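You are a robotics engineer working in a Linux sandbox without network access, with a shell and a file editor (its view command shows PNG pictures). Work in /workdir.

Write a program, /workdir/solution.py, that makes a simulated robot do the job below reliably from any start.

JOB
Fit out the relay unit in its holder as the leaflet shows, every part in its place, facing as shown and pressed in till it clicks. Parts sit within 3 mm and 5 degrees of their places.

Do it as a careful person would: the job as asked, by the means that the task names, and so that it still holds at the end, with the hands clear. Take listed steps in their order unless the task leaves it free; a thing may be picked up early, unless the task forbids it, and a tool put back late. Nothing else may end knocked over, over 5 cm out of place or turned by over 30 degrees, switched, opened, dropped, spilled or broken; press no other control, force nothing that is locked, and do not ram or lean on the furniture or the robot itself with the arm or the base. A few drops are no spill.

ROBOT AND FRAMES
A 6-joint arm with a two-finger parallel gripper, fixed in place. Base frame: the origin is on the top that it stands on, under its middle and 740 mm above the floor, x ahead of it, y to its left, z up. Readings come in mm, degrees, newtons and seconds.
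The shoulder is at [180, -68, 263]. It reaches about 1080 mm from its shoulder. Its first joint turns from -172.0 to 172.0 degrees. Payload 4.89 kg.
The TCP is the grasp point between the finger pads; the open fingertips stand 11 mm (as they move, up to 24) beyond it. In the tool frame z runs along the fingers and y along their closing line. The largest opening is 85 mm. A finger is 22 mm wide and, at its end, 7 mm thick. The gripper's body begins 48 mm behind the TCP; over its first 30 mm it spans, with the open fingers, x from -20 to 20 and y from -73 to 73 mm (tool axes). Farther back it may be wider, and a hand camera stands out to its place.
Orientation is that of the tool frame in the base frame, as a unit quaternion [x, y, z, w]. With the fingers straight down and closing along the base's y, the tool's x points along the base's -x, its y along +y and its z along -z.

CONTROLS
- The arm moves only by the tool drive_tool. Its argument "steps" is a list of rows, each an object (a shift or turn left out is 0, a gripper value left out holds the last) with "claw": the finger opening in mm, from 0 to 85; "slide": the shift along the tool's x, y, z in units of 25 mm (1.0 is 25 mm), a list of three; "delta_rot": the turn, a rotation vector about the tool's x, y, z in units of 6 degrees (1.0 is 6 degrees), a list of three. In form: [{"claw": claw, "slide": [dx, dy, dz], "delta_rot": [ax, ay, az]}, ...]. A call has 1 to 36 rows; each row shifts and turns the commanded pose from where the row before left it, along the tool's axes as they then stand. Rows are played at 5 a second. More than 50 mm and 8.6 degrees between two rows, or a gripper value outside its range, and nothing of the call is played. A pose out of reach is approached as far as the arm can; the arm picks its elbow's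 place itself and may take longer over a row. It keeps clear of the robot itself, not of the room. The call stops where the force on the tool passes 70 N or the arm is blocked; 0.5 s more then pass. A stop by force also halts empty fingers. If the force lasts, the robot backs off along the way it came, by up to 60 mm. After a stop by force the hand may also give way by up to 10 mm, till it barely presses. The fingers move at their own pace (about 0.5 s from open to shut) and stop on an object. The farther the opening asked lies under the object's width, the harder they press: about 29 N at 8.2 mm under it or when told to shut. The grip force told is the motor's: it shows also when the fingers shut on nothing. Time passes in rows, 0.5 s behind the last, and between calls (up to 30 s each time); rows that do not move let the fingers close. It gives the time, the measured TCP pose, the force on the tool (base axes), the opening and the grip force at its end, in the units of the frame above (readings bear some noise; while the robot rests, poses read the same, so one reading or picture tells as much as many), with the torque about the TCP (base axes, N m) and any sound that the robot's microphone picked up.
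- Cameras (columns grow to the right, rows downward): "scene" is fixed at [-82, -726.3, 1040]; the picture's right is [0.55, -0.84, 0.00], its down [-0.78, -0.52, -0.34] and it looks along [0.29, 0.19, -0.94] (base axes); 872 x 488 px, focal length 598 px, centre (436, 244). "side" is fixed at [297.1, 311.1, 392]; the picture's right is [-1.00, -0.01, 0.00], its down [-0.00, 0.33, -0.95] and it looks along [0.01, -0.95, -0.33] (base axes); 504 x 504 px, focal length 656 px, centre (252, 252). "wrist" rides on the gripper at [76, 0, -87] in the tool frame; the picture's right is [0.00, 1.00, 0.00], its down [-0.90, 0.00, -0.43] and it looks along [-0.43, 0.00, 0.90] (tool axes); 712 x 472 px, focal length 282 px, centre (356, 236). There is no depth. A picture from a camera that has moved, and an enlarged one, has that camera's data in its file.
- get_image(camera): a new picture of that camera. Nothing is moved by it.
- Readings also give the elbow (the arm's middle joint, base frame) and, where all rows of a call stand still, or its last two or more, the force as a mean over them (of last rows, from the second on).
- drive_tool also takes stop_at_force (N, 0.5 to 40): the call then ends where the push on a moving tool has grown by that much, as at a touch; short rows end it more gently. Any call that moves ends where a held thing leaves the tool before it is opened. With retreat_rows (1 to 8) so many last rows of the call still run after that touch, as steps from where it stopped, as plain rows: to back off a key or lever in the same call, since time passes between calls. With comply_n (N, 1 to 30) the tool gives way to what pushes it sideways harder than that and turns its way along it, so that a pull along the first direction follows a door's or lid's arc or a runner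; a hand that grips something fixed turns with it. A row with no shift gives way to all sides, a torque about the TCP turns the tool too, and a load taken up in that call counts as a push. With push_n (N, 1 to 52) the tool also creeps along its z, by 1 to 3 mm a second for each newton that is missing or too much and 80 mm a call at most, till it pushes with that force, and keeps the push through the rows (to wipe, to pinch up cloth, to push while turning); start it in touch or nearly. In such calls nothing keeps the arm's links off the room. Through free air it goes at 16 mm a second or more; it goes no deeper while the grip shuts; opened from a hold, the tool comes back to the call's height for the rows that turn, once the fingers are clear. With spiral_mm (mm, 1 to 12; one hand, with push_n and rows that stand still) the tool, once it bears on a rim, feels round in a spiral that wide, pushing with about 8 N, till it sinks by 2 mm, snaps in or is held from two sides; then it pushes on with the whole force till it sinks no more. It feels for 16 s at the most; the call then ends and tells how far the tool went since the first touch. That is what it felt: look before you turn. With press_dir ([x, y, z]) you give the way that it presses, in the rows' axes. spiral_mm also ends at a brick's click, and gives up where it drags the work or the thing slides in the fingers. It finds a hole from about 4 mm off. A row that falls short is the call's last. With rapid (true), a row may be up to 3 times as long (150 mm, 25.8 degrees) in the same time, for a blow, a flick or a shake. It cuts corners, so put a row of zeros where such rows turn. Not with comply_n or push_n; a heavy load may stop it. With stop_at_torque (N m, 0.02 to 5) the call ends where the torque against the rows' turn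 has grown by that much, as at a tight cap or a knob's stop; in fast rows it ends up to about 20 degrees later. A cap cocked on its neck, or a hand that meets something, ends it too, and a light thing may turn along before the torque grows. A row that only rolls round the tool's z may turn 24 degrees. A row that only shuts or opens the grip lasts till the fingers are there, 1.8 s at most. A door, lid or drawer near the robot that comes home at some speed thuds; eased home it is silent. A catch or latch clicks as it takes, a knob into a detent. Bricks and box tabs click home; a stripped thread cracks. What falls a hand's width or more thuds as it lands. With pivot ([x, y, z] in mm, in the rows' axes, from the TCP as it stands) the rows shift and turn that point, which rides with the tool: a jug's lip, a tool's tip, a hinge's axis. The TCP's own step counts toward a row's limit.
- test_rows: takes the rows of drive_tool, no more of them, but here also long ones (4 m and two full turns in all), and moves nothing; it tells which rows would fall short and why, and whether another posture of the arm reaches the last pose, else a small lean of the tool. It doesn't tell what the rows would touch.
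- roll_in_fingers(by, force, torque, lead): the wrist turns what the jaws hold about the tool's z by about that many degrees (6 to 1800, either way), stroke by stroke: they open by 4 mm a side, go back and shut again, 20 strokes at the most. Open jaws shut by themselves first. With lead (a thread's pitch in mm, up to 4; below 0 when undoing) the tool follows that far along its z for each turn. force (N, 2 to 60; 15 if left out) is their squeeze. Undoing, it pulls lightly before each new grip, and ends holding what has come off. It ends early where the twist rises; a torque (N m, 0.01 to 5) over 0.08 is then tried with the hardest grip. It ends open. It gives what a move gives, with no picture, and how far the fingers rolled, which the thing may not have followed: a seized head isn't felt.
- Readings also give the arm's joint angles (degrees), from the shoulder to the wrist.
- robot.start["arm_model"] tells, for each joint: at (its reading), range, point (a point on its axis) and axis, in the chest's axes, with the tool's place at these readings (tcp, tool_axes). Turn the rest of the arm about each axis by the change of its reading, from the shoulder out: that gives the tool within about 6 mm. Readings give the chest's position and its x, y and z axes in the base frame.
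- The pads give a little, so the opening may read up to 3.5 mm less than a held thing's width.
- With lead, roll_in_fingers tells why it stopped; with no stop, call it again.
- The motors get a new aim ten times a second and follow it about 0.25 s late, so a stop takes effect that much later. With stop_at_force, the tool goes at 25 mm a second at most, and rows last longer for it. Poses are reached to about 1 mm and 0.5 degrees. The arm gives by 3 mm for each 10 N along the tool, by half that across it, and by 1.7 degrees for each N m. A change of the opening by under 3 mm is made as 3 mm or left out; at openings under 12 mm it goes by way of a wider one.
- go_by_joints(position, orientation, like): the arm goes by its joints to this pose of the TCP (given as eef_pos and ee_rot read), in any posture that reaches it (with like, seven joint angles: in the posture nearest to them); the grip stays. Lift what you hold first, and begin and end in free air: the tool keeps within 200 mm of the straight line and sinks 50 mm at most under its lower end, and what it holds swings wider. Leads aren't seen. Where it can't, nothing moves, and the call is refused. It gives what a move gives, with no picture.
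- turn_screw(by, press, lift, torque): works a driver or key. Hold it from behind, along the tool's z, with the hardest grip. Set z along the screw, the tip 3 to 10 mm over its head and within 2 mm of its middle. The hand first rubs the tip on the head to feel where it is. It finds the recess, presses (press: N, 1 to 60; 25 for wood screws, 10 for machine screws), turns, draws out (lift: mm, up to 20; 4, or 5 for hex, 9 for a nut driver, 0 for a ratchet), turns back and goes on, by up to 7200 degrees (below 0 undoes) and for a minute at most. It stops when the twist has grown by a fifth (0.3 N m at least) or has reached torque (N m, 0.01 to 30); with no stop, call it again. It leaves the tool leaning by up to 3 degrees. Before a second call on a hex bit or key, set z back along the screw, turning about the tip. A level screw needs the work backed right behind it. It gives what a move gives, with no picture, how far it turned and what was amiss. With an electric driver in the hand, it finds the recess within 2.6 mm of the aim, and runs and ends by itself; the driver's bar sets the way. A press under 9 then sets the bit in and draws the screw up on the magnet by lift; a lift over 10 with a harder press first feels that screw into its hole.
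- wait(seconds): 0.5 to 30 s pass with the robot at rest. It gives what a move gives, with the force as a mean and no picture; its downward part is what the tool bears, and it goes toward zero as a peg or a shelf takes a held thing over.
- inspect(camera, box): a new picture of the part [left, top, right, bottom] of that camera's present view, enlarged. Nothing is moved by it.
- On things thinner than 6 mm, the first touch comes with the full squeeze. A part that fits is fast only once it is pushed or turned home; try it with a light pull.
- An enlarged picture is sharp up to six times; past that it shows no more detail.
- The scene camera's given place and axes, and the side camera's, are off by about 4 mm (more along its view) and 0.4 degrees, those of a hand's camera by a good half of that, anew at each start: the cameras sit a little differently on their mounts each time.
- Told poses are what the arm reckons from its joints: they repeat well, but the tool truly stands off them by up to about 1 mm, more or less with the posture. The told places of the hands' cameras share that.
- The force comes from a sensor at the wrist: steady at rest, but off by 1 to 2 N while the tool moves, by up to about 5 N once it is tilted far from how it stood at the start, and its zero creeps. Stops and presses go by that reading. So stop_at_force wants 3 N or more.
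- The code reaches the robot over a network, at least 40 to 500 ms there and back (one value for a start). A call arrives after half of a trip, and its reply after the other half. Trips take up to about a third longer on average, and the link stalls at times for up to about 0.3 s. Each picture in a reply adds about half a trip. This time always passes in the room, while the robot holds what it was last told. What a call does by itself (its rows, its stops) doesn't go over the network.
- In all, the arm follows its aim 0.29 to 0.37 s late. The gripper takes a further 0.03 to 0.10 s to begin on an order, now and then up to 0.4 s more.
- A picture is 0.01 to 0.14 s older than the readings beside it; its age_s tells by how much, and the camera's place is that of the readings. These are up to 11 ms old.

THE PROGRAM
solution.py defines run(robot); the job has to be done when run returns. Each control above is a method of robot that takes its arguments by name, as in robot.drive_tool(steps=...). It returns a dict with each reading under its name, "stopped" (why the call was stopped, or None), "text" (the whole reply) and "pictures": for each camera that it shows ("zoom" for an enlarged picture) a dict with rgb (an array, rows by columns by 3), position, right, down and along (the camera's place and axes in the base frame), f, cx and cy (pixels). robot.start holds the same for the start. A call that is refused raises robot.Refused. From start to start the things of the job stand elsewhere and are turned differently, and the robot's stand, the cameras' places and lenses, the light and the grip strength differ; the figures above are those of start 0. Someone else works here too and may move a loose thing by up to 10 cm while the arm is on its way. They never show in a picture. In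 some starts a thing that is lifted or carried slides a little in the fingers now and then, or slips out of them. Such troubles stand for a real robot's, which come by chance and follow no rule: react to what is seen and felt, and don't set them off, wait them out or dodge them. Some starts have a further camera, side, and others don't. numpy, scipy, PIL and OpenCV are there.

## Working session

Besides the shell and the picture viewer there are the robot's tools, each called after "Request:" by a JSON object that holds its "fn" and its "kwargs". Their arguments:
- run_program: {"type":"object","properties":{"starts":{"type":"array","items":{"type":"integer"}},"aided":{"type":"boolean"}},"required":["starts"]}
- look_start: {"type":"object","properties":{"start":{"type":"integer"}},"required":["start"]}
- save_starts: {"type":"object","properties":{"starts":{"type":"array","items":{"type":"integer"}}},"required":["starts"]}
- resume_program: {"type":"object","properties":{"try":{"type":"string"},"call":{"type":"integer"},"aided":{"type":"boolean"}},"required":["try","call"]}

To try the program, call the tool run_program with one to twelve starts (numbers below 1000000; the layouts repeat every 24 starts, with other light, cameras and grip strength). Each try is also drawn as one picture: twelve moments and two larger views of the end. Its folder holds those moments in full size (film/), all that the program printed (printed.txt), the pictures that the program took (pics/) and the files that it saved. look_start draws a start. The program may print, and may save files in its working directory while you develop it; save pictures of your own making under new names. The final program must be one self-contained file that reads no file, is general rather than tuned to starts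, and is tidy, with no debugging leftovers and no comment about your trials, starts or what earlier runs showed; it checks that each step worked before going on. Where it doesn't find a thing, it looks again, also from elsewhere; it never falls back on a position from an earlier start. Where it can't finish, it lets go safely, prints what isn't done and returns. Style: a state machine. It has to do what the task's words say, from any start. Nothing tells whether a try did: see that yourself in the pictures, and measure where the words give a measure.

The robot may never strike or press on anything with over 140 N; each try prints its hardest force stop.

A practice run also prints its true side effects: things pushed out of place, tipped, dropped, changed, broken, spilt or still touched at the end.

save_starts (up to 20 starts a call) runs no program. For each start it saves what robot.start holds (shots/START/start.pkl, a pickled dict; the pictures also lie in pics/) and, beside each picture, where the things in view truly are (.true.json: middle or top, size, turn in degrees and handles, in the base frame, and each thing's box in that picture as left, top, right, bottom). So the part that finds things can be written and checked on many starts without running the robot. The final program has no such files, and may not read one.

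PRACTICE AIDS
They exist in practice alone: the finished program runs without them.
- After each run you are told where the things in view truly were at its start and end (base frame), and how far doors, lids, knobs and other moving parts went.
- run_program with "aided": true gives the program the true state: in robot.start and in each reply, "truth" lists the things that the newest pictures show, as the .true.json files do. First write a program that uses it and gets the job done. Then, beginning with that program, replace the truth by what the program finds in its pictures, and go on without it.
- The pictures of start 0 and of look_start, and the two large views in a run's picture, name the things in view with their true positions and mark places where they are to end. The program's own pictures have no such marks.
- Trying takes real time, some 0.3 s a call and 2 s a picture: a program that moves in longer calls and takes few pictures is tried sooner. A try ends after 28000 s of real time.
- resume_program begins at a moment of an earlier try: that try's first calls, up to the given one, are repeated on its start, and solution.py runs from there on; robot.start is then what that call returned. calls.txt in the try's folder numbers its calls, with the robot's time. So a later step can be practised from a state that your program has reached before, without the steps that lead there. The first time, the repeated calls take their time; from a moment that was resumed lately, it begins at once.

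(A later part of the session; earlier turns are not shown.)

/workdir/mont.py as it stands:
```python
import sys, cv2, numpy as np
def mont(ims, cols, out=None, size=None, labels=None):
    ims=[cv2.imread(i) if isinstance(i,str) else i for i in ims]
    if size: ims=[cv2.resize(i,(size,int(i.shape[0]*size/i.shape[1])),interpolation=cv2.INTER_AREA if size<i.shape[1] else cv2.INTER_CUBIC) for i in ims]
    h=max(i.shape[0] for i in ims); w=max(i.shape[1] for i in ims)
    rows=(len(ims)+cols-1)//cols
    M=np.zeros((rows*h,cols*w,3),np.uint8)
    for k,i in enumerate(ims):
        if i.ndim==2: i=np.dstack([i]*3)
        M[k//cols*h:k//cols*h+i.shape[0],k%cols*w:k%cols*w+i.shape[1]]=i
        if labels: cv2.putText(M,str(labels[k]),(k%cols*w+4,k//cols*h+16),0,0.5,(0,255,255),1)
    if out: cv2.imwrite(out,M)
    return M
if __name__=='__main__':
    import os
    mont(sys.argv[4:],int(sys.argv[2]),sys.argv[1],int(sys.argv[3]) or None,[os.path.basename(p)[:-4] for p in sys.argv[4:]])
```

```bash
cd /workdir && cat src/c_vision.py
```

```text
# --------------------------------------------------------------------------------------
# Pictures, and fitting a shape to their edges
# --------------------------------------------------------------------------------------

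EDGE_NOISE = 0.3

# Each paint: its palest and its fullest tint as (log R/G, log B/G), the scatter about them,
# and its least and greatest brightness as a log ratio to the picture's bright parts.
PAINTS = {
    "orange": ((0.22, -0.16), (0.75, -0.75), 0.12, -1.3, 1.0),
    "red": ((0.40, -0.02), (1.80, -0.12), 0.14, -1.3, 1.0),
    "yellow": ((0.08, -0.45), (0.22, -2.20), 0.13, -1.3, 1.0),
    "green": ((-0.22, -0.16), (-1.10, -0.75), 0.10, -1.6, 1.0),
    "blue": ((-0.12, 0.20), (-0.85, 0.80), 0.10, -1.7, 1.0),
    "cream": ((0.02, -0.07), (0.05, -0.13), 0.035, -0.7, 1.0),
    "tinted": ((-0.07, 0.02), (-0.20, 0.06), 0.035, -0.9, 0.4),
    "grey": ((0.00, 0.01), (-0.04, 0.06), 0.05, -1.6, -0.1),
    "steel": ((0.00, 0.00), (-0.04, 0.03), 0.07, -2.0, 1.0),
    "white": ((0.00, 0.00), (0.02, -0.06), 0.09, -0.5, 1.0),
    "black": ((0.00, 0.00), (-0.05, 0.05), 0.15, -4.0, -1.0),
}


def camera_pose(picture):
    axes = np.c_[picture["right"], picture["down"], picture["along"]]
    return pose(picture["position"], Rotation.from_matrix(axes).as_matrix())


def sample(image, pixels):
    x, y = (np.atleast_2d(pixels[..., k] - 0.5).astype(np.float32) for k in (0, 1))
    values = cv2.remap(image, x, y, cv2.INTER_LINEAR, borderMode=cv2.BORDER_REPLICATE)
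    return values.reshape(pixels.shape[:-1] + image.shape[2:])


class View:
    """A picture and its camera. blockers are (place, shape) that may hide what is sought."""

    def __init__(self, picture, mount=None, cast=(0.0, 0.0), blockers=()):
        self.rgb, self.cast = picture["rgb"], np.array(cast)
        self.bright = np.log(np.percentile(self.rgb[::3, ::3].max(axis=2), 90) + 8.0)
        self.tone = cv2.GaussianBlur(np.sqrt(self.rgb.astype(np.float32) + 4), (0, 0), 0.8)
        grain = np.median(np.linalg.norm(self.tone[::3, 2::3] - self.tone[::3, :-2:3], axis=2))
        self.faint = max(0.2, 3 * grain)
        self.told = camera_pose(picture)
        self.frame = self.told if mount is None else self.told @ mount
        self.focal, self.centre = picture["f"], np.array([picture["cx"], picture["cy"]], float)
        self.size = np.array(self.rgb.shape[1::-1], float)
        self.blockers = list(blockers)

    @property
    def eye(self):
        return self.frame[:3, 3]

    def local(self, points):
        return (points - self.eye) @ self.frame[:3, :3]

    def project(self, points):
        local = self.local(points)
        return local[..., :2] / np.maximum(local[..., 2:], 1e-3) * self.focal + self.centre

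    def shows(self, points, margin=0.8):
        """Which points lie in the picture and behind no blocker."""
        pixels = self.project(points)
        result = np.all((pixels > 4) & (pixels < self.size - 4), axis=1)
        for place, shape in self.blockers:
            back = inverse(place)
            eye, near = carry(back, self.eye), carry(back, points)
            for solid in shape.solids:
                if solid.depth(eye) < -margin:
                    result &= ~solid.hides(eye, near, margin)
        return result

    def clear(self):
        """A mask of the picture, 255 where no blocker stands."""
        mask = np.full(self.rgb.shape[:2], 255, np.uint8)
        for place, shape in self.blockers:
            for solid in shape.solids:
                corners = carry(place, solid.corners)
                if self.local(corners)[:, 2].min() > 5:
                    cv2.fillConvexPoly(mask, cv2.convexHull(self.project(corners).astype(np.int32)), 0)
        return mask

    def tints(self, colours):
        logs = np.log(colours.astype(np.float32) + 8)
        return logs[..., ::2] - logs[..., 1:2] - self.cast, logs.max(axis=-1) - self.bright

    def likeness(self, colours, paint):
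        """How much each colour looks like the paint, from 0 to 1."""
        pale, full, scatter, darkest, brightest = PAINTS[paint]
        tints, light = self.tints(colours)
        tints, span = tints - pale, np.subtract(full, pale)
        share = np.clip(tints @ span / (span @ span), 0, 1)
        off = np.linalg.norm(tints - share[..., None] * span, axis=-1) / (scatter * (1 + share * np.linalg.norm(span)))
        beyond = np.maximum(np.maximum(darkest - light, light - brightest), 0) / 0.15
        return np.exp(-0.5 * (off ** 2 + beyond ** 2)).astype(np.float32)

    def edge_samples(self, shape, place):
        """Places, picture normals and weights of the shape's edge samples in this picture."""
        index, points, outline = shape.seen_edges(carry(inverse(place), self.eye))
        points, runs = carry(place, points), shape.runs[index] @ place[:3, :3].T
        runs = unit(self.project(points + 0.1 * runs) - self.project(points))
        weights = np.where(outline | (shape.owners[index] < 0), 1.0, 0.3) * np.where(shape.faint[index], 0.2, 1.0)
        keep = self.shows(points)
        return points[keep], np.c_[-runs[:, 1], runs[:, 0]][keep], weights[keep]

    def edge_misses(self, shape, place, reach):
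        """For each edge sample: its place, the way that moves it across its edge in the picture,
        how far it lies off the picture's nearest edge (mm), that edge's strength, and a weight."""
        points, normals, weights = self.edge_samples(shape, place)
        if not len(points):
            return points, points, weights, weights, weights
        local, pixels = self.local(points), self.project(points)
        scale = self.focal / local[:, 2]
        span = max(2.0, reach * np.median(scale))
        steps = np.arange(-span - 1.5, span + 1.6, 0.5)
        line = pixels[:, None] + normals[:, None] * steps[None, :, None]
        runs = np.c_[normals[:, 1], -normals[:, 0]][:, None]
        profile = sum(sample(self.tone, line + runs * shift) for shift in (-2, 0, 2)) / 3
        slope, steps = np.linalg.norm(profile[:, 4:] - profile[:, :-4], axis=2), steps[3:-3]
        before, here, after = slope[:, :-2], slope[:, 1:-1], slope[:, 2:]
        peak = (here >= before) & (here > after) & (here > self.faint)
        merit = peak * np.minimum(here, 1.5) * np.exp(-0.5 * (steps / (0.6 * span)) ** 2)
        best = np.arange(len(points)), merit.argmax(axis=1)
        before, here, after = before[best], here[best], after[best]
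        offset = steps[best[1]] + 0.25 * (before - after) / np.minimum(before - 2 * here + after, -1e-6)
        strength = np.where(merit[best] > 0, np.minimum(here, 1.0), 0.0)
        pulls = np.c_[normals, -np.sum(normals * local[:, :2], axis=1) / local[:, 2]] @ self.frame[:3, :3].T
        return points, pulls, np.where(strength > 0, -offset / scale, 0.0), strength, weights

    def support(self, shape, place):
        """The share of the shape's edges that the picture bears out, and how many there are."""
        points, _, misses, strength, weights = self.edge_misses(shape, place, 0.6)
        if not len(points):
            return 0.0, 0.0
        allowed = np.maximum(0.3, 1.0 * self.local(points)[:, 2] / self.focal)
        borne = np.minimum(strength / (2 * self.faint), 1.0) * np.exp(-0.5 * (misses / allowed) ** 4)
        return np.average(borne, weights=weights), weights.sum()

    def paint_match(self, shape, place):
        """How well the picture's colours are those of the shape's faces, and how many show."""
        index = shape.seen_spots(carry(inverse(place), self.eye))
        index = index[self.shows(carry(place, shape.spots[index]))]
        if not len(index):
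            return 0.0, 0.0
        colours, paints = sample(self.rgb, self.project(carry(place, shape.spots[index]))), shape.paints[index]
        groups = [self.likeness(colours[paints == paint], paint) for paint in np.unique(paints)]
        return np.average([g.mean() for g in groups], weights=[len(g) ** 0.5 for g in groups]), len(index)


def motion_rows(points, pulls, about):
    """How each miss grows with a shift (mm) and a turn (degrees) in the frame 'about'."""
    levers = np.radians(np.cross(points - about[:3, 3], pulls))
    return np.c_[pulls @ about[:3, :3], levers @ about[:3, :3]]


def robust_step(rows, misses, weights, state, spread, reach):
    """The step that best cancels the misses, while the state keeps within its spread of zero."""
    step = np.zeros(len(state))
    for _ in range(5):
        trust = weights / (1 + ((misses + rows @ step) / (0.3 * reach)) ** 2) / EDGE_NOISE ** 2
        normal = rows.T @ (rows * trust[:, None]) + np.diag(spread ** -2.0)
        step = -np.linalg.solve(normal, rows.T @ (trust * misses) + state / spread ** 2)
    return step


def moved(place, state, about):
    return about @ pose(state[:3], turn(state[3:6])) @ inverse(about) @ place


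def fit(views, shape, place, spread, reaches, about=None):
    """The place near the given one where the shape's edges best meet those of the pictures.
    spread says how far it may be off, along and about the axes of 'about' (or its own)."""
    about = place if about is None else about
    state, spread = np.zeros(6), np.array(spread, float)
    for reach in reaches:
        found = [view.edge_misses(shape, moved(place, state, about), reach) for view in views]
        points, pulls, misses, strength, weights = (np.concatenate(column) for column in zip(*found))
        rows = motion_rows(points, pulls, shifted(about, about[:3, :3] @ state[:3]))
        state += robust_step(rows, misses, strength * weights, state, spread, reach)
    return moved(place, state, about)


def support(views, shape, place):
    shares, counts = np.array([view.support(shape, place) for view in views]).T
    return float(shares @ counts / max(counts.sum(), 20.0))


def paint_match(views, shape, place):
    shares, counts = np.array([view.paint_match(shape, place) for view in views]).T
    return float(shares @ counts / max(counts.sum(), 1.0))


def merit(views, shape, place):
    """From 0 to 1: how surely the pictures show the shape at this place."""
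    return support(views, shape, place) * (0.25 + 0.75 * paint_match(views, shape, place))


class Sweep:
    """Searches a level area for shapes, on a grid of places and turns. The pictures are laid
    onto the level of each edge and face that a shape shows from above."""

    DIRECTIONS = 8

    def __init__(self, views, centre, half_size, cell, reach):
        self.views, self.centre, self.cell = views, centre, cell
        self.inner = np.ceil(np.array(half_size) / cell).astype(int)
        self.border = int(reach / cell) + 2
        self.size = 2 * (self.inner + self.border) + 1
        self.maps, self.soft = {}, {}
        for view, fineness in product(views, (1, 2)):
            blur = 0.4 * cell / fineness * view.focal / np.linalg.norm(view.eye - centre[:3, 3])
            self.soft[view, fineness] = cv2.GaussianBlur(np.dstack([view.rgb, view.clear()]), (0, 0), max(blur, 0.5))

    def laid(self, view, level, fineness):
        """The picture and the mask of what it shows, on the grid at this level."""
        step = self.cell / fineness
        corner = -(self.inner + self.border) * self.cell
        size = tuple(int(n) for n in self.size * fineness)
        origin = view.local(carry(self.centre, (*corner, 0)) * (1, 1, 0) + UP * level * self.cell)
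        axes = view.frame[:3, :3].T @ self.centre[:3, :2] * step
        lens = np.array([[view.focal, 0, view.centre[0] - 0.5], [0, view.focal, view.centre[1] - 0.5], [0, 0, 1]])
        laid = cv2.warpPerspective(self.soft[view, fineness], lens @ np.c_[axes, origin], size, flags=cv2.INTER_LINEAR | cv2.WARP_INVERSE_MAP)
        return laid[..., :3], cv2.erode(laid[..., 3], np.ones((3, 3))) > 250

    def blend(self, layers):
        total = sum(layer * shown for layer, shown in layers)
        count = sum(shown.astype(np.float32) for _, shown in layers)
        return np.where(count > 0, total / np.maximum(count, 1), 0.2).astype(np.float32)

    def edge_maps(self, level):
        if level not in self.maps:
            layers = []
            for view in self.views:
                colours, shown = self.laid(view, level, 2)
                tone = np.sqrt(colours.astype(np.float32) + 4)
                dx, dy = cv2.Sobel(tone, -1, 1, 0, scale=0.25), cv2.Sobel(tone, -1, 0, 1, scale=0.25)
                xx, xy, yy = ((a * b).sum(axis=2) for a, b in ((dx, dx), (dx, dy), (dy, dy)))
                slope = np.sqrt(xx + yy)
                strength, doubled = slope ** 2 / (slope ** 2 + 0.5), np.arctan2(2 * xy, xx - yy)
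                responses = [strength * np.maximum(np.cos(doubled - 2 * np.pi * k / self.DIRECTIONS), 0) ** 2
                             for k in range(self.DIRECTIONS)]
                layers.append((np.array([cv2.dilate(r, np.ones((3, 3)))[::2, ::2] for r in responses]), shown[::2, ::2]))
            self.maps[level] = self.blend(layers)
        return self.maps[level]

    def paint_map(self, level, paint):
        if (level, paint) not in self.maps:
            layers = [self.laid(view, level, 1) for view in self.views]
            self.maps[level, paint] = self.blend([(view.likeness(colours, paint), shown)
                                                  for view, (colours, shown) in zip(self.views, layers)])
        return self.maps[level, paint]

    def mean_over(self, points, maps):
        """For each place on the grid, the mean of the maps at the points set off from it."""
        width, height = 2 * self.inner + 1
        total = np.zeros((height, width), np.float32)
        for (x, y), layer in zip(np.rint(points[:, :2] / self.cell).astype(int) + self.border, maps):
            total += layer[y:y + height, x:x + width]
        return total / len(points)

    def best(self, shape, rest, count, turns=(0, 360), apart_by=None):
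        """The likeliest (score, place) of the shape, lying as in 'rest' but for a shift and a yaw."""
        above = carry(inverse(rest), carry(rest, shape.middle) + 3000 * UP)
        index, points, _ = shape.seen_edges(above)
        points, runs = carry(rest, points), shape.runs[index] @ rest[:3, :3].T
        level = np.flatnonzero((np.abs(runs[:, 2]) < 0.5) & ~shape.faint[index])
        level = level[::1 + len(level) // 90]
        points, runs = points[level], runs[level]
        index = shape.seen_spots(above)
        index = index[::1 + len(index) // 90]
        spots = carry(rest, shape.spots[index])
        edges = [self.edge_maps(round(z / self.cell)) for z in points[:, 2]]
        paints = [self.paint_map(round(z / self.cell), paint) for z, paint in zip(spots[:, 2], shape.paints[index])]
        scores, yaws = 0.0, 0.0
        for yaw in np.arange(*turns, min(10.0, np.degrees(1.5 * self.cell / shape.radius))):
            spin = turn((0, 0, yaw))
            normals = np.rint((heading(spin @ runs.T) + 90) * self.DIRECTIONS / 180).astype(int) % self.DIRECTIONS
            score = self.mean_over(points @ spin.T, [maps[k] for maps, k in zip(edges, normals)])
            score *= 0.25 + 0.75 * self.mean_over(spots @ spin.T, paints)
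            scores, yaws = np.maximum(score, scores), np.where(score > scores, yaw, yaws)
        found = []
        for _ in range(count):
            row, column = np.unravel_index(scores.argmax(), scores.shape)
            x, y = (np.array([column, row]) - self.inner) * self.cell
            place = self.centre @ flat_pose(x, y, -self.centre[2, 3], yaws[row, column]) @ rest
            found.append((float(scores[row, column]), place))
            cv2.circle(scores, (int(column), int(row)), int((apart_by or 0.5 * shape.radius) / self.cell), 0, -1)
        return found


def pinpoint(views, shape, guess, within, turned_by=10, spins=(0,)):
    """The merit and place of a shape that rests near the guess, or is spun from it by one of spins."""
    middle = carry(guess, shape.middle) * (1, 1, 0)
    sweep = Sweep(views, pose(middle), (within, within), max(0.8, shape.radius / 50), 1.1 * shape.radius)
    found = []
    for spin in spins:
        for _, rough in sweep.best(shape, shifted(guess, -middle), 3, (spin - turned_by, spin + turned_by), 2.0):
            place = fit(views, shape, rough, (1.5, 1.5, 0.4, 0.3, 0.3, 3), (1.0, 0.7, 0.5), pose(carry(rough, shape.middle)))
            found.append((merit(views, shape, place), place))
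    return max(found, key=lambda option: option[0])


def find_in_hand(view, shape, tool, gripped):
    """The support and place of a held shape that was at 'gripped' on the tool. Between the
    pads it may have sagged and tilted, and, less likely, have slid sideways."""
    closing = tool[:3, 1]
    level = unit(np.cross(closing, UP))
    pads = pose(carry(tool, (0, 0, 18)), np.c_[level, closing, np.cross(level, closing)])
    options = []
    for grid, enough in ((([0], range(0, 8), (0, -5, 5)), 0.55), ((range(-4, 5, 2), range(-2, 16, 2), range(-36, 37, 6)), 0)):
        for aside, sag, tilt in product(*grid):
            guess = moved(tool @ gripped, np.array([aside, 0, -sag, 0, tilt, 0]), pads)
            place = fit([view], shape, guess, (0.08, 0.7, 1.0, 0.7, 1.5, 1.5), (1.0, 0.6), pads)
            share = support([view], shape, place)
            options.append((share - 0.04 * abs(aside) - 0.004 * abs(sag) - 0.004 * abs(tilt), share, place))
        _, share, place = max(options, key=lambda option: option[0])
        if share > enough:
            break
    return share, place


def calibrate(views, board):
    """Fits the board's place and the hand camera's true seat together; returns both. Each
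    picture also gets a small shift of its own, for the arm's error in that posture."""
    sightings = []
    for view in views:
        rough = Sweep([view], board, (10, 10), 1.5, 110).best(BOARD, np.eye(4), 1, (-4, 4))[0][1]
        sightings.append(fit([view], BOARD, rough, (3, 3, 4, 0.3, 0.3, 2), (2.0, 1.5, 1.0, 0.7)))
    board = flat_pose(*sightings[0][:2, 3], 0, np.median([wrapped(heading(s[:3, 0]) - heading(board[:3, 0]))
                                                          for s in sightings]) + heading(board[:3, 0]))
    shifts = [carry(board, BOARD.middle) - carry(sighting, BOARD.middle) for sighting in sightings]
    state = np.r_[np.zeros(12), np.ravel(shifts)]
    spread = np.r_[10, 10, 0.7, 0.1, 0.1, 3, 3, 3, 3, 0.2, 0.2, 0.2, np.full(3 * len(views), 0.15)]
    for reach in (1.5, 1.0, 0.7, 0.5):
        place, mount, found = moved(board, state, board), pose(state[6:9], turn(state[9:12])), []
        for k, view in enumerate(views):
            view.frame = shifted(view.told @ mount, state[12 + 3 * k:15 + 3 * k])
            points, pulls, misses, strength, weights = view.edge_misses(BOARD, place, reach)
            own = np.kron(np.eye(len(views))[k], -pulls)
            rows = np.c_[motion_rows(points, pulls, place), -motion_rows(points, pulls, view.frame), own]
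            found.append((rows, misses, strength * weights))
        state += robust_step(*(np.concatenate(column) for column in zip(*found)), state, spread, reach)
    return moved(board, state, board), pose(state[6:9], turn(state[9:12]))


def colour_cast(view, trays):
    """The tint that the camera gives to the trays' plain grey."""
    spots = np.concatenate([carry(tray, TRAY_AFAR.spots[TRAY_AFAR.facing[:, 2] > 0.5]) for tray in trays])
    tints, _ = view.tints(sample(view.rgb, view.project(spots[view.shows(spots)])))
    return view.cast + np.median(tints, axis=0)
```

```bash
cd /workdir && cat src/d_arm.py src/e_plan.py
```

```text
# --------------------------------------------------------------------------------------
# The arm
# --------------------------------------------------------------------------------------

ROW_SHIFT, ROW_TURN, ROWS_A_CALL = 25.0, 6.0, 36
STILL = {"slide": [0.0, 0.0, 0.0]}
FINGERS_DOWN = np.diag([-1.0, 1.0, -1.0])


class Trouble(Exception):
    """Something went otherwise than meant; the state machine decides what follows."""


def tool_axes(yaw, pitch=0.0):
    """Fingers down, the camera on the side opposite to the heading yaw, and raised by pitch."""
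    return turn((0, 0, yaw)) @ FINGERS_DOWN @ turn((0, pitch, 0))


def viewpoint(target, yaw, pitch, distance):
    """The tool pose from which the hand camera sees the target, clear of the fingers."""
    axes = tool_axes(yaw, pitch) @ CAMERA_ON_TOOL[:3, :3]
    sight = axes @ turn((14, 0, 0))[:, 2]
    return pose(np.asarray(target) - distance * sight, axes) @ inverse(CAMERA_ON_TOOL)


def row_between(start, end):
    step = inverse(start) @ end
    return {"slide": (step[:3, 3] / ROW_SHIFT).tolist(), "delta_rot": (turn_of(step) / ROW_TURN).tolist()}


def rows_along(poses):
    return [row_between(a, b) for a, b in zip(poses, poses[1:])]


class Links:
    """The arm's measures, from its model: enough to tell its posture for a pose of the tool."""

    def __init__(self, start):
        model = start["arm_model"]
        points, axes = np.array(model["point"]), unit(model["axis"])
        across = axes[1]
        flat = points - np.outer(points @ across, across)
        self.shoulder = carry(pose(start["chest position"], np.array(start["chest axes"]).T), points[0])
        self.upper, self.lower = np.linalg.norm(flat[3] - flat[1]), np.linalg.norm(flat[4] - flat[3])
        self.aside = (np.array(model["tcp"]) - points[0]) @ across
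        self.wrist = abs((points[6] - points[4]) @ axes[5])
        self.hand = (np.array(model["tcp"]) - points[5]) @ axes[6]

    def centre(self, place):
        return place[:3, 3] - self.hand * place[:3, 2]

    def swung(self, place, angle):
        return pose(self.shoulder) @ flat_pose(0, 0, 0, angle) @ pose(-self.shoulder) @ place

    def swing(self, point):
        """The first joint's angle that brings the arm's plane to the point."""
        offset = point - self.shoulder
        return heading(offset) - np.degrees(np.arcsin(min(1.0, self.aside / np.hypot(*offset[:2]))))

    def posture(self, place):
        """The elbow's bend and the last joint's angle, and the middles of the two wrist joints."""
        centre = self.centre(place)
        across = turn((0, 0, self.swing(centre) + 90))[:, 0]
        inward = unit(np.cross(across, place[:3, 2]))
        joint = centre + self.wrist * inward
        span = np.linalg.norm(joint - self.aside * across - self.shoulder)
        bend = (span ** 2 - self.upper ** 2 - self.lower ** 2) / (2 * self.upper * self.lower)
        twist = heading((inward @ place[:3, 0], -inward @ place[:3, 1]))
        return np.degrees(np.arccos(np.clip(bend, -1, 1))), twist, centre, joint

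    def strain(self, place):
        """Zero for an easy pose, more towards the arm's limits, and infinite beyond them."""
        bend, twist, centre, joint = self.posture(place)
        if not 12 < bend < 158 or abs(twist) > 168 or min(centre[2], joint[2]) < 105:
            return np.inf
        return max(0.0, 28 - bend) / 8 + max(0.0, bend - 148) / 5

    def path(self, start, end, step=45.0, turn_step=8.0):
        """Poses from start to end that swing round the shoulder and never wind up the wrist."""
        def split(place):
            centre = self.centre(place)
            offset, swing = centre - self.shoulder, self.swing(centre)
            yaw = swing - wrapped(swing - heading(place[:3, 1]) + 90)
            tilt = turn_of(tool_axes(yaw).T @ place[:3, :3])
            return np.r_[heading(offset), np.hypot(*offset[:2]), place[2, 3], yaw, tilt]

        def join(values):
            bearing, radius, height, yaw, *tilt = values
            axes = tool_axes(yaw) @ turn(tilt)
            x, y, _ = self.shoulder + turn((0, 0, bearing)) @ (radius, 0, 0) + self.hand * axes[:, 2]
            return pose((x, y, height), axes)

        ends = split(start), split(end)
        fine = [join(values) for values in np.linspace(*ends, 9)]
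        length, angle = 8 * np.max([apart(a, b) for a, b in zip(fine, fine[1:])], axis=0)
        return [join(values) for values in np.linspace(*ends, 2 + int(max(length / step, angle / turn_step)))]


class Arm:
    """The robot, with poses in the frame in which the hand camera's places are told."""

    def __init__(self, robot):
        self.robot, self.links = robot, Links(robot.start)
        picture = robot.start["pictures"]["wrist"]
        self.lens = picture["f"], np.array([picture["cx"], picture["cy"]]), np.array(picture["rgb"].shape[1::-1])
        self.mount, self.cast, self.clicks = np.eye(4), np.zeros(2), 0
        self.offsets = [self.tool_of(picture)[:3, 3] - robot.start["eef_pos"]]
        self.note(robot.start)

    @staticmethod
    def tool_of(picture):
        return camera_pose(picture) @ inverse(CAMERA_ON_TOOL)

    def note(self, reply):
        self.reply, self.opening = reply, reply["opening"]
        self.clicks += any(sound in str(reply.get("heard")) for sound in ("snap", "click"))
        self.place = pose(reply["eef_pos"] + np.mean(self.offsets, axis=0),
                          Rotation.from_quat(reply["ee_rot"]).as_matrix())
        return reply

    def drive(self, rows, **options):
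        """Plays the rows; tells whether all of them were played."""
        for first in range(0, len(rows), ROWS_A_CALL):
            reply = self.note(self.robot.drive_tool(steps=rows[first:first + ROWS_A_CALL], **options))
            if reply["stopped"] or "out of reach" in reply["text"]:
                return False
        return True

    def move(self, *stations, opening=None, step=45.0, **options):
        """Goes by way of the stations; tells whether the last one was reached."""
        rows = []
        for start, end in zip((self.place, *stations), stations):
            if max(apart(start, end)) > 0.01:
                rows += rows_along(self.links.path(start, end, step)) + [STILL]
        if opening is not None:
            rows[:1] = [dict(*rows[:1], claw=float(opening))]
        played = self.drive(rows, **options)
        if played and not self.is_at(stations[-1], 2.5):
            played = self.drive(rows_along(self.links.path(self.place, stations[-1], step)) + [STILL], **options)
        return played and self.is_at(stations[-1], 4.0)

    def is_at(self, target, within):
        distance, angle = apart(self.place, target)
        return distance < within and angle < 0.8 * within

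    def way(self, stations):
        """A few poses along the way through the stations."""
        poses = [self.place]
        for station in stations:
            poses += self.links.path(poses[-1], station, 90.0, 30.0)[1:]
        return poses

    def can_go(self, poses):
        """Asks whether the arm can pass these poses without meeting itself."""
        try:
            return not self.robot.test_rows(steps=rows_along(poses)).get("would fall short")
        except self.robot.Refused:
            return False

    def settle(self, target, within=0.5):
        """Takes out what is left between the tool and the target."""
        for _ in range(2):
            if self.is_at(target, within) or not self.move(target):
                break

    def grip(self, opening):
        self.drive([{"claw": float(opening)}, STILL, STILL])

    def look(self, points=None, blockers=()):
        """A picture from the hand camera, enlarged so that it just holds the points."""
        focal, centre, size = self.lens
        if points is None:
            reply = self.robot.get_image(camera="wrist")
        else:
            local = carry(inverse(self.place @ CAMERA_ON_TOOL @ self.mount), points)
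            pixels = np.clip(local[:, :2] / np.maximum(local[:, 2:], 1.0) * focal + centre, 0, size)
            low, high = pixels.min(axis=0), pixels.max(axis=0)
            half = size / 2 * np.clip(np.max((high - low) / size), 1 / 6, 1.0)
            middle = np.clip((low + high) / 2, half, size - half)
            box = [int(round(side)) for side in np.r_[middle - half, middle + half]]
            reply = self.robot.inspect(camera="wrist", box=box)
        picture = reply["pictures"]["wrist" if points is None else "zoom"]
        self.place = self.tool_of(picture)
        self.offsets.append(self.place[:3, 3] - self.reply["eef_pos"])
        hand = self.place, hand_shape(round(self.opening))
        return View(picture, self.mount, self.cast, [hand, *blockers])


# --------------------------------------------------------------------------------------
# What is known of the bench, and choosing grasps and views on it
# --------------------------------------------------------------------------------------

PICK_PLAY, RELEASE_PLAY = 9.0, 6.0
CLEAR_HEIGHT = 60.0


class Part:
    def __init__(self, kind, place):
        self.kind, self.place, self.home = kind, place, False

    @property
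    def body(self):
        return self.place, self.kind.shape

    @property
    def middle(self):
        return carry(self.place, self.kind.shape.middle)


class Grasp:
    """The tool's pose in the part's frame, and the width between the pads."""

    def __init__(self, tool, width):
        self.tool, self.width = tool, width

    def opening(self, play):
        return max(self.width + play, 13.0)


def pitch_of(tool):
    return np.degrees(np.arctan2(tool[2, 0], -tool[2, 2]))


def lowest(place, shape):
    return carry(place, shape.corners)[:, 2].min()


def holds(kind, axis, axes):
    """Tool poses with these axes whose pads lie on the part's body and on nothing else of it,
    the deepest first, each with the area that a pad covers."""
    middle, half = kind.body.mean(axis=1), np.diff(kind.body, axis=1)[:, 0] / 2
    first, second = (k for k in range(3) if k != axis)
    face = np.zeros((225, 3))
    face[:, [first, second]] = np.stack(np.meshgrid(*[np.arange(-7, 8) / 7.5] * 2), axis=-1).reshape(-1, 2)
    across, along = (face * half) @ axes[:, 0], (face * half) @ axes[:, 2]
    extent = half @ np.abs(axes[:, 2])
    proud = kind.shape.points[np.abs(kind.shape.points[:, axis] - middle[axis]) > half[axis] + 0.7] - middle
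    stop = (proud @ axes[:, 2])[np.abs(proud @ axes[:, 0]) < 12].min(initial=np.inf) - 1.8
    for depth in np.arange(min(extent, 18.0 - extent, stop), 4.0 - extent, -1.0):
        area = np.mean((np.abs(across) < 11) & (along < depth)) * 4 * half[first] * half[second]
        yield pose(middle + axes[:, 2] * (depth - fingertip(2 * half[axis])), axes), area


class Bench:
    """The places of the board, the trays, the leaflet and the parts."""

    def __init__(self, links, board, trays, leaflet):
        self.links, self.board, self.trays, self.leaflet = links, board, trays, leaflet
        self.parts, self.racks = [], []

    def loose(self, kind):
        return [part for part in self.parts if part.kind is kind and not part.home]

    def missing(self, kind):
        return sum(step.kind is kind for step in STEPS) - sum(part.kind is kind for part in self.parts)

    def bodies(self, but=None):
        return [part.body for part in self.parts if part is not but]

    def obstacles(self, but=None):
        fixed = [(self.board, BOARD_BODY)] + [(tray, TRAY) for tray in self.trays]
        return fixed + [(rack, FUSE_RACK) for rack in self.racks] + self.bodies(but)

    def floor(self, point):
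        """The level frame of what lies under the point: a tray, else the table."""
        for tray in self.trays:
            if np.all(np.abs(carry(inverse(tray), point)[:2]) < TRAY.corners.max(axis=0)[:2]):
                return shifted(tray, TRAY_FLOOR * UP)
        return self.board

    def spares_leaflet(self, tool):
        back, (stand,) = inverse(self.leaflet), LEAFLET.solids
        wrist = carry(back, self.links.posture(tool)[2:])
        return stand.depth(carry(back @ tool, hand_shape(WIDEST // 2).points)).max() < 0 and stand.depth(wrist).max() < -60

    def room(self, tool, openings, but):
        """The least room round the hand at these openings, down to the table and to all else."""
        hands = [(tool, hand_shape(round(opening))) for opening in openings]
        return min(min(lowest(*hand), *(gap(hand, other) for other in self.obstacles(but))) for hand in hands)

    def strain(self, tool):
        """What it costs to have the tool there; infinite if the arm can't, or would meet the leaflet."""
        return self.links.strain(tool) if self.spares_leaflet(tool) else np.inf

    def grasps(self, part, goal):
        """Grasps that take the part where it is and set it down at the goal, the best first."""
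        kind, ways = part.kind, []
        for axis, side, angle in product(range(3), (1, -1), range(0, 360, 5)):
            closing, width = side * np.eye(3)[axis], float(np.diff(kind.body[axis])[0])
            if width > 70 or max(abs(part.place[2, :3] @ closing), abs(goal[2, :3] @ closing)) > 0.3:
                continue
            pointing = turn(closing * angle) @ np.eye(3)[axis - 1]
            axes = np.c_[np.cross(closing, pointing), closing, pointing]
            if not all(-33 < pitch_of(place[:3, :3] @ axes) < 67 for place in (part.place, goal)):
                continue
            for tool, area in islice(holds(kind, axis, axes), 1):
                cost = width / 10 + 100 / max(area, 1.0)
                for end in (part.place @ tool, goal @ tool):
                    cost += abs(pitch_of(end)) / 20 + max(0.0, end[:3, 0] @ self.board[:3, 1])
                    cost += max(self.strain(end), self.strain(shifted(end, CLEAR_HEIGHT * UP)))
                if np.isfinite(cost):
                    ways.append((cost, axis, axes, width))
        for _, axis, axes, width in sorted(ways, key=lambda way: way[0]):
            for tool, area in holds(kind, axis, axes):
                grasp = Grasp(tool, width)
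                if area > 25 and all(self.room(place @ tool, (width, grasp.opening(play)), part) > 2.0
                                     for place, play in ((part.place, PICK_PLAY), (goal, RELEASE_PLAY))):
                    yield grasp
                    break

    def vantages(self, target, distance, side=0):
        """Tool poses from which the camera sees the target, the best first. side turns the
        camera's place round the target, from the board's front."""
        ways = []
        for swerve, pitch in product((0, 30, -30, 60, -60, 90, -90, 135, -135), (25, 15, 5, -5, -15)):
            tool = viewpoint(target, heading(self.board[:3, 1]) + side + swerve, pitch, distance)
            ways.append((abs(swerve) / 25 + (25 - pitch) / 20 + self.strain(tool), tool))
        return [tool for cost, tool in sorted(ways, key=lambda way: way[0]) if np.isfinite(cost)]
```

```bash
cd /workdir && cat dev_hooks.py lib.py show.py inhand.py build.sh; ls runs | tail -20; ls runs/015_start5 | head; cat runs/015_start5/trace.txt 2>/dev/null | cut -c1-170 | grep -v '^\s*$' | head -5
```

```text
# ---- development hooks ----
import pickle as _pickle, time as _time
np.set_printoptions(precision=2, suppress=True, linewidth=200)
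_LOG = []
_TRACE = open('trace.txt', 'w')
_print = print


def _say(*a):
    _print(*a, file=_TRACE, flush=True)


def print(*a):
    _print(*a)
    _say(*a)


def _short(place):
    return np.r_[place[:3, 3], turn_of(place)].round(2)


class _Spy:
    def __init__(self, robot):
        self._robot, self.start, self.Refused, self.n = robot, robot.start, robot.Refused, 0

    def __getattr__(self, name):
        def call(**kw):
            t = _time.time()
            self.n += 1
            reply = getattr(self._robot, name)(**kw)
            rest = {k: (np.round(v, 2).tolist() if k != 'steps' and not isinstance(v, str) else v) for k, v in kw.items() if k != 'steps'}
            extra = [l[:90] for l in reply['text'].split('\n') if l.split(':')[0] not in ('joints allow a turn about the tool\'s z of', 't', 'eef_pos', 'ee_rot', 'force', 'wrist_torque', 'opening', 'gripper_force', 'joint angles', 'elbow', 'chest position', 'chest axes', 'mean force')]
            if name in ('inspect', 'get_image'):
                p = list(reply['pictures'].values())[0]
                _LOG.append({k: v for k, v in p.items() if k != 'rgb'} | {'png': cv2.imencode('.jpg', p['rgb'][:, :, ::-1], [cv2.IMWRITE_JPEG_QUALITY, 97, cv2.IMWRITE_JPEG_SAMPLING_FACTOR, cv2.IMWRITE_JPEG_SAMPLING_FACTOR_444])[1], 'call': self.n, 'camera': kw['camera'], 'truth': reply.get('truth')})
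                _say(f'    [{self.n}] pic {len(_LOG) - 1} {kw["camera"]} f{p["f"]:.0f} ({_time.time() - t:.1f}s)')
            else:
                _say(f'    [{self.n}] {name} {len(kw.get("steps", ()))} {rest or ""} t{reply.get("t")} p{reply.get("eef_pos")} F{reply.get("force")} op{reply.get("opening")}/{reply.get("gripper_force")} {" | ".join(extra)[:300]} ({_time.time() - t:.1f}s)')
            self.truth = reply.get('truth', getattr(self, 'truth', None))
            return reply
        return call


def _tag(**kw):
    _LOG[-1].update(kw)


_run = run


def run(robot):
    try:
        _run(_Spy(robot))
    finally:
        _pickle.dump(_LOG, open('log.pkl', 'wb'))
import glob, pickle, json, time
from mont import mont
for _f in sorted(glob.glob('/workdir/src/[a-e]_*.py')): exec(compile(open(_f).read(),_f,'exec'))
np.set_printoptions(precision=2,suppress=True,linewidth=200)
def load(r):
    L=pickle.load(open(glob.glob(f'/workdir/runs/{r}*/log.pkl')[0],'rb'))
    for z in L:
        if 'png' in z: z['rgb']=cv2.imdecode(z.pop('png'),1)[:,:,::-1].copy()
    return L
def bgr(z): return np.ascontiguousarray((z['rgb'] if isinstance(z,dict) else z.rgb)[:,:,::-1])
def draw(view,shape,place,im=None,color=(0,0,255)):
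    im=bgr(view) if im is None else im
    P,n,w=view.edge_samples(shape,place)
    for (u,v),o in zip(view.project(P),w): cv2.circle(im,(int((u-.5)*16),int((v-.5)*16)),14,color if o==1 else (255,0,255),-1,cv2.LINE_AA,4)
    return im
def short(p): return np.r_[p[:3,3],turn_of(p)].round(2)
def hand_view(z,mount=None,cast=(0,0),opening=12): return View(z,mount,cast,[(Arm.tool_of(z),hand_shape(round(z.get('opening',opening))))])
def view_of(z,blockers=()): return View(z,z.get('mount'),z.get('cast',(0,0)),[(Arm.tool_of(z),hand_shape(round(z.get('opening',12)))),*blockers])
def true_places(z,name): return [t for t in (z.get('truth') or []) if t['name']==name]
# show.py run idx... : pictures with the in-hand / place estimate drawn
import sys
from lib import *
L=load(sys.argv[1]); ims=[]; lab=[]
K={s.name:s.kind for s in STEPS}
sel=sys.argv[2:]
idx=[int(a) for a in sel] if sel[0].isdigit() else [i for i,z in enumerate(L) if z.get('step') in sel]
for i in idx[:12]:
    z=L[i]; v=view_of(z); im=bgr(v)
    if z.get('step'):
        k=K[z['step']]
        if z.get('in_hand') is not None: draw(v,k.shape,Arm.tool_of(z)@z['in_hand'],im)
        elif z.get('place') is not None: draw(v,k.shape,z['place'],im)
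    ims.append(im); lab.append(f"{i} {z.get('step')} {z.get('tag','')}")
mont(ims,3 if len(ims)>4 else 2,'v/a.png',560,lab)
import sys
from lib import *
K={s.name:s.kind for s in STEPS}
NAMES={'orange relay':'power relay','blue relay':'power relay','yellow fuse':'blade fuse','red fuse':'blade fuse'}
def truth_of(z,near):
    k=K[z['step']]; ts=true_places(z,NAMES.get(k.name,k.name))
    return min(ts,key=lambda t:np.linalg.norm(np.array(t['centre'])-near)) if ts else None
if __name__=='__main__':
  for r in sys.argv[1:]:
    L=load(r); seen=set()
    for i,z in enumerate(L):
        if z.get('in_hand') is None or not z.get('truth'): continue
        T=Arm.tool_of(z); k=K[z['step']]; est=T@z['in_hand']; c=carry(est,k.shape.middle); t=truth_of(z,c)
        if t is None: print(r,i,z['step'],'no truth'); continue
        d=(np.array(t['centre'])-c)@T[:3,:3]
        if np.abs(d).max()>1.6 or t['tilt']>2: print(r,i,z['step'],'true-est (tool axes)',d.round(1),'tilt',t['tilt'],'dyaw',round(wrapped(t['yaw']-heading(est[:3,0]))), 'op',z['opening'])
#!/bin/bash
# usage: build.sh main.py [final]
cd /workdir
if [ "$2" = final ]; then cat src/[a-e]_*.py $1 | grep -v '  # dev$' > solution.py
else cat src/[a-e]_*.py $1 dev_hooks.py > solution.py; fi
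python3 -m py_compile solution.py && wc -l solution.py
010_start12
010_start20
011_start0
011_start12
011_start20
011_start22
011_start7
012_start1
013_start1
013_start2
014_start1
014_start2
015_start12
015_start17
015_start20
015_start3
015_start4
015_start5
015_start6
015_start9
calls.txt
film
film.png
log.pkl
pics
printed.txt
solution.py
trace.txt
>> FIND_UNIT K1
    [1] pic 0 scene f641 (1.9s)
    [2] pic 1 wrist f282 (0.9s)
    [3] test_rows 5  tNone pNone FNone opNone/None every row is in reach (1.7s)
    [4] drive_tool 8  t6.2 p[393.3, -551.8, 345.2] F[1.0, -0.3, -0.2] op12.1/0.0  (1.5s)
```

```bash
cd /workdir && for s in 5 6 17 12; do echo "=== $s"; cat runs/015_start$s/printed.txt; f=$(find runs/015_start$s -name trace.txt); grep -n -E "LOST|search|close|isn't|no way|SEARCH|RECOVER" $f | cut -c1-330; done
```

```text
=== 5
F1, carry: stopped in row 5: the held thing left the tool; the commanded pose is now the measured one
F1, recover: the yellow fuse slipped from the fingers
F1, choose: no way to grasp the yellow fuse
Not done: yellow fuse at F1, red fuse at F2, buzzer at B1, heat sink at U2, terminal block at X1, terminal block at X2, supply block at X3, relay guard at rails
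250:>> RECOVER F1
252:LOST t: 189.4
266:>> RECOVER F1
268:>> SEARCH F1
272:search [(0.87, array([ 159.84, -899.58,    6.08,   10.39,  122.  ,  122.35])), (0.82, array([ 160.21, -899.59,    6.21,   11.04,  122.08,  121.91])), (0.82, array([ 160.27, -899.57,    6.23,   10.75,  121.85,  122.14])), (0.67, array([ 164.02, -880.97,    6.96,   -0.04,   -0.69,  169.06]))]
276:close 0.94 [ 160.45 -899.45    6.02   10.6   121.99  122.27]
278:F1, choose: no way to grasp the yellow fuse
=== 6
rails, approach: the relay guard isn't where it was
rails, choose: no way to grasp the relay guard
Not done: relay guard at rails
508:rails, approach: the relay guard isn't where it was
509:>> RECOVER rails
511:>> SEARCH rails
515:search [(0.88, array([ 294.8 , -251.82,   36.6 , -123.04,  131.19,   -0.  ])), (0.78, array([ 294.89, -251.71,    4.47,    0.15,    0.34,  -93.71])), (0.49, array([ 293.24, -276.74,   36.62, -123.2 ,  131.21,   -0.03])), (0.48, array([ 317.25, -253.2 ,   26.42,   67.33,  -72.  ,  -72.04]))]
519:close 0.87 [ 295.48 -252.94   37.08 -131.13 -122.87   -0.01]
521:rails, choose: no way to grasp the relay guard
=== 17
rails, approach: the relay guard isn't where it was
rails, choose: no way to grasp the relay guard
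Not done: relay guard at rails
495:rails, approach: the relay guard isn't where it was
496:>> RECOVER rails
498:>> SEARCH rails
502:search [(0.93, array([ 352.51, -284.06,   34.88, -134.35,  119.61,    0.1 ])), (0.82, array([ 352.57, -283.99,    2.32,    0.13,    0.05,  -83.37])), (0.56, array([ 355.77, -311.66,   35.71, -134.17,  119.72,   -0.36])), (0.53, array([ 370.34, -282.43,   26.4 ,   72.16,  -64.91,  -65.29]))]
506:close 0.96 [ 352.66 -283.68   35.42  119.49  134.27    0.26]
508:rails, choose: no way to grasp the relay guard
=== 12
B1, grasp: the buzzer isn't between the fingers
B1, approach: the buzzer isn't where it was
322:B1, grasp: the buzzer isn't between the fingers
323:>> RECOVER B1
331:B1, approach: the buzzer isn't where it was
332:>> RECOVER B1
334:>> SEARCH B1
338:search [(0.77, array([856.24, 244.72,   4.03,   0.02,  -0.02,   9.2 ])), (0.77, array([856.24, 244.75,   3.98,   0.16,  -0.06,   8.9 ])), (0.53, array([856.42, 234.65,  10.27, -59.18,   1.63,   9.79])), (0.51, array([859.8 , 235.33,  10.19, -56.37, -18.56,   9.61]))]
342:close 0.9 [856.49 244.71   4.45   0.02  -0.05  -0.96]
```

```bash
cd /workdir && sed -n 490,512p runs/015_start17/trace.txt | cut -c1-220; python3 show.py 015_start17 rails; cp v/a.png v/b.png; python3 show.py 015_start6 rails; grep -h -B1 -A0 "^hover" runs/015_start*/trace.txt | grep hover | awk '{print $2}' | tr '\n' ' '
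```

```text
grasp relay guard [ 352.9  -283.93    3.17    0.46   -0.49  -83.37] pitch 0 0 yaw -83 w 44.8 z [-0.    0.   36.59]
>> APPROACH rails
    [260] drive_tool 12  t392.4 p[351.7, -282.1, 84.1] F[-0.5, -1.3, -0.2] op53.9/0.0  (2.1s)
    [261] pic 70 wrist f458 (1.1s)
hover 0.45 [0.32 2.53 0.62 0.03 0.08 0.07]
rails, approach: the relay guard isn't where it was
>> RECOVER rails
>> CHOOSE rails
>> SEARCH rails
    [262] test_rows 4  tNone pNone FNone opNone/None every row is in reach (0.7s)
    [263] drive_tool 5  t395.1 p[386.0, -376.2, 171.0] F[-0.3, -0.2, -1.7] op53.9/0.1  (1.9s)
    [264] pic 71 wrist f404 (1.2s)
search [(0.93, array([ 352.51, -284.06,   34.88, -134.35,  119.61,    0.1 ])), (0.82, array([ 352.57, -283.99,    2.32,    0.13,    0.05,  -83.37])), (0.56, array([ 355.77, -311.66,   35.71, -134.17,  119.72,   -0.36])),
    [265] test_rows 3  tNone pNone FNone opNone/None every row is in reach (1.5s)
    [266] drive_tool 5  t399.4 p[411.5, -341.2, 123.6] F[-0.5, -0.3, -0.9] op53.9/0.0  (1.5s)
    [267] pic 72 wrist f533 (1.1s)
close 0.96 [ 352.66 -283.68   35.42  119.49  134.27    0.26]
>> CHOOSE rails
rails, choose: no way to grasp the relay guard
>> LEAVE rails
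    [268] drive_tool 3  t401.5 p[411.6, -341.6, 173.9] F[-0.5, -0.1, -1.7] op53.9/0.0  (1.4s)
Not done: relay guard at rails
0.95 0.89 0.94 0.64 0.94 0.93 0.91 0.93 0.0 0.94 0.89 0.96 0.93 0.92 0.89 0.94 0.89 0.87 0.91 0.9 0.93 0.91 0.9 0.87 0.96 0.94 0.95 0.45 0.95 0.91 0.92 0.91 0.93 0.93 0.91 0.91 0.91 0.95 0.95 0.94 0.88 0.96 0.89 0.94 0.95 0.75 0.92 0.91 0.89 0.87 0.95 0.95 0.91 0.79 0.94 0.88 0.91 0.91 0.91 0.92 0.91 0.75 0.79 0.94 0.94 0.91 0.62 0.96 0.89 0.91 0.96 0.94 0.93 0.96 0.91 0.95 0.7 0.94 0.93 0.91 0.91 0.65 0.88 0.92 0.95 0.94 0.96 0.13 0.95 0.92 0.9 0.93 0.93 0.92 0.91 0.93 0.92 0.94 0.93 0.97 0.88 
```

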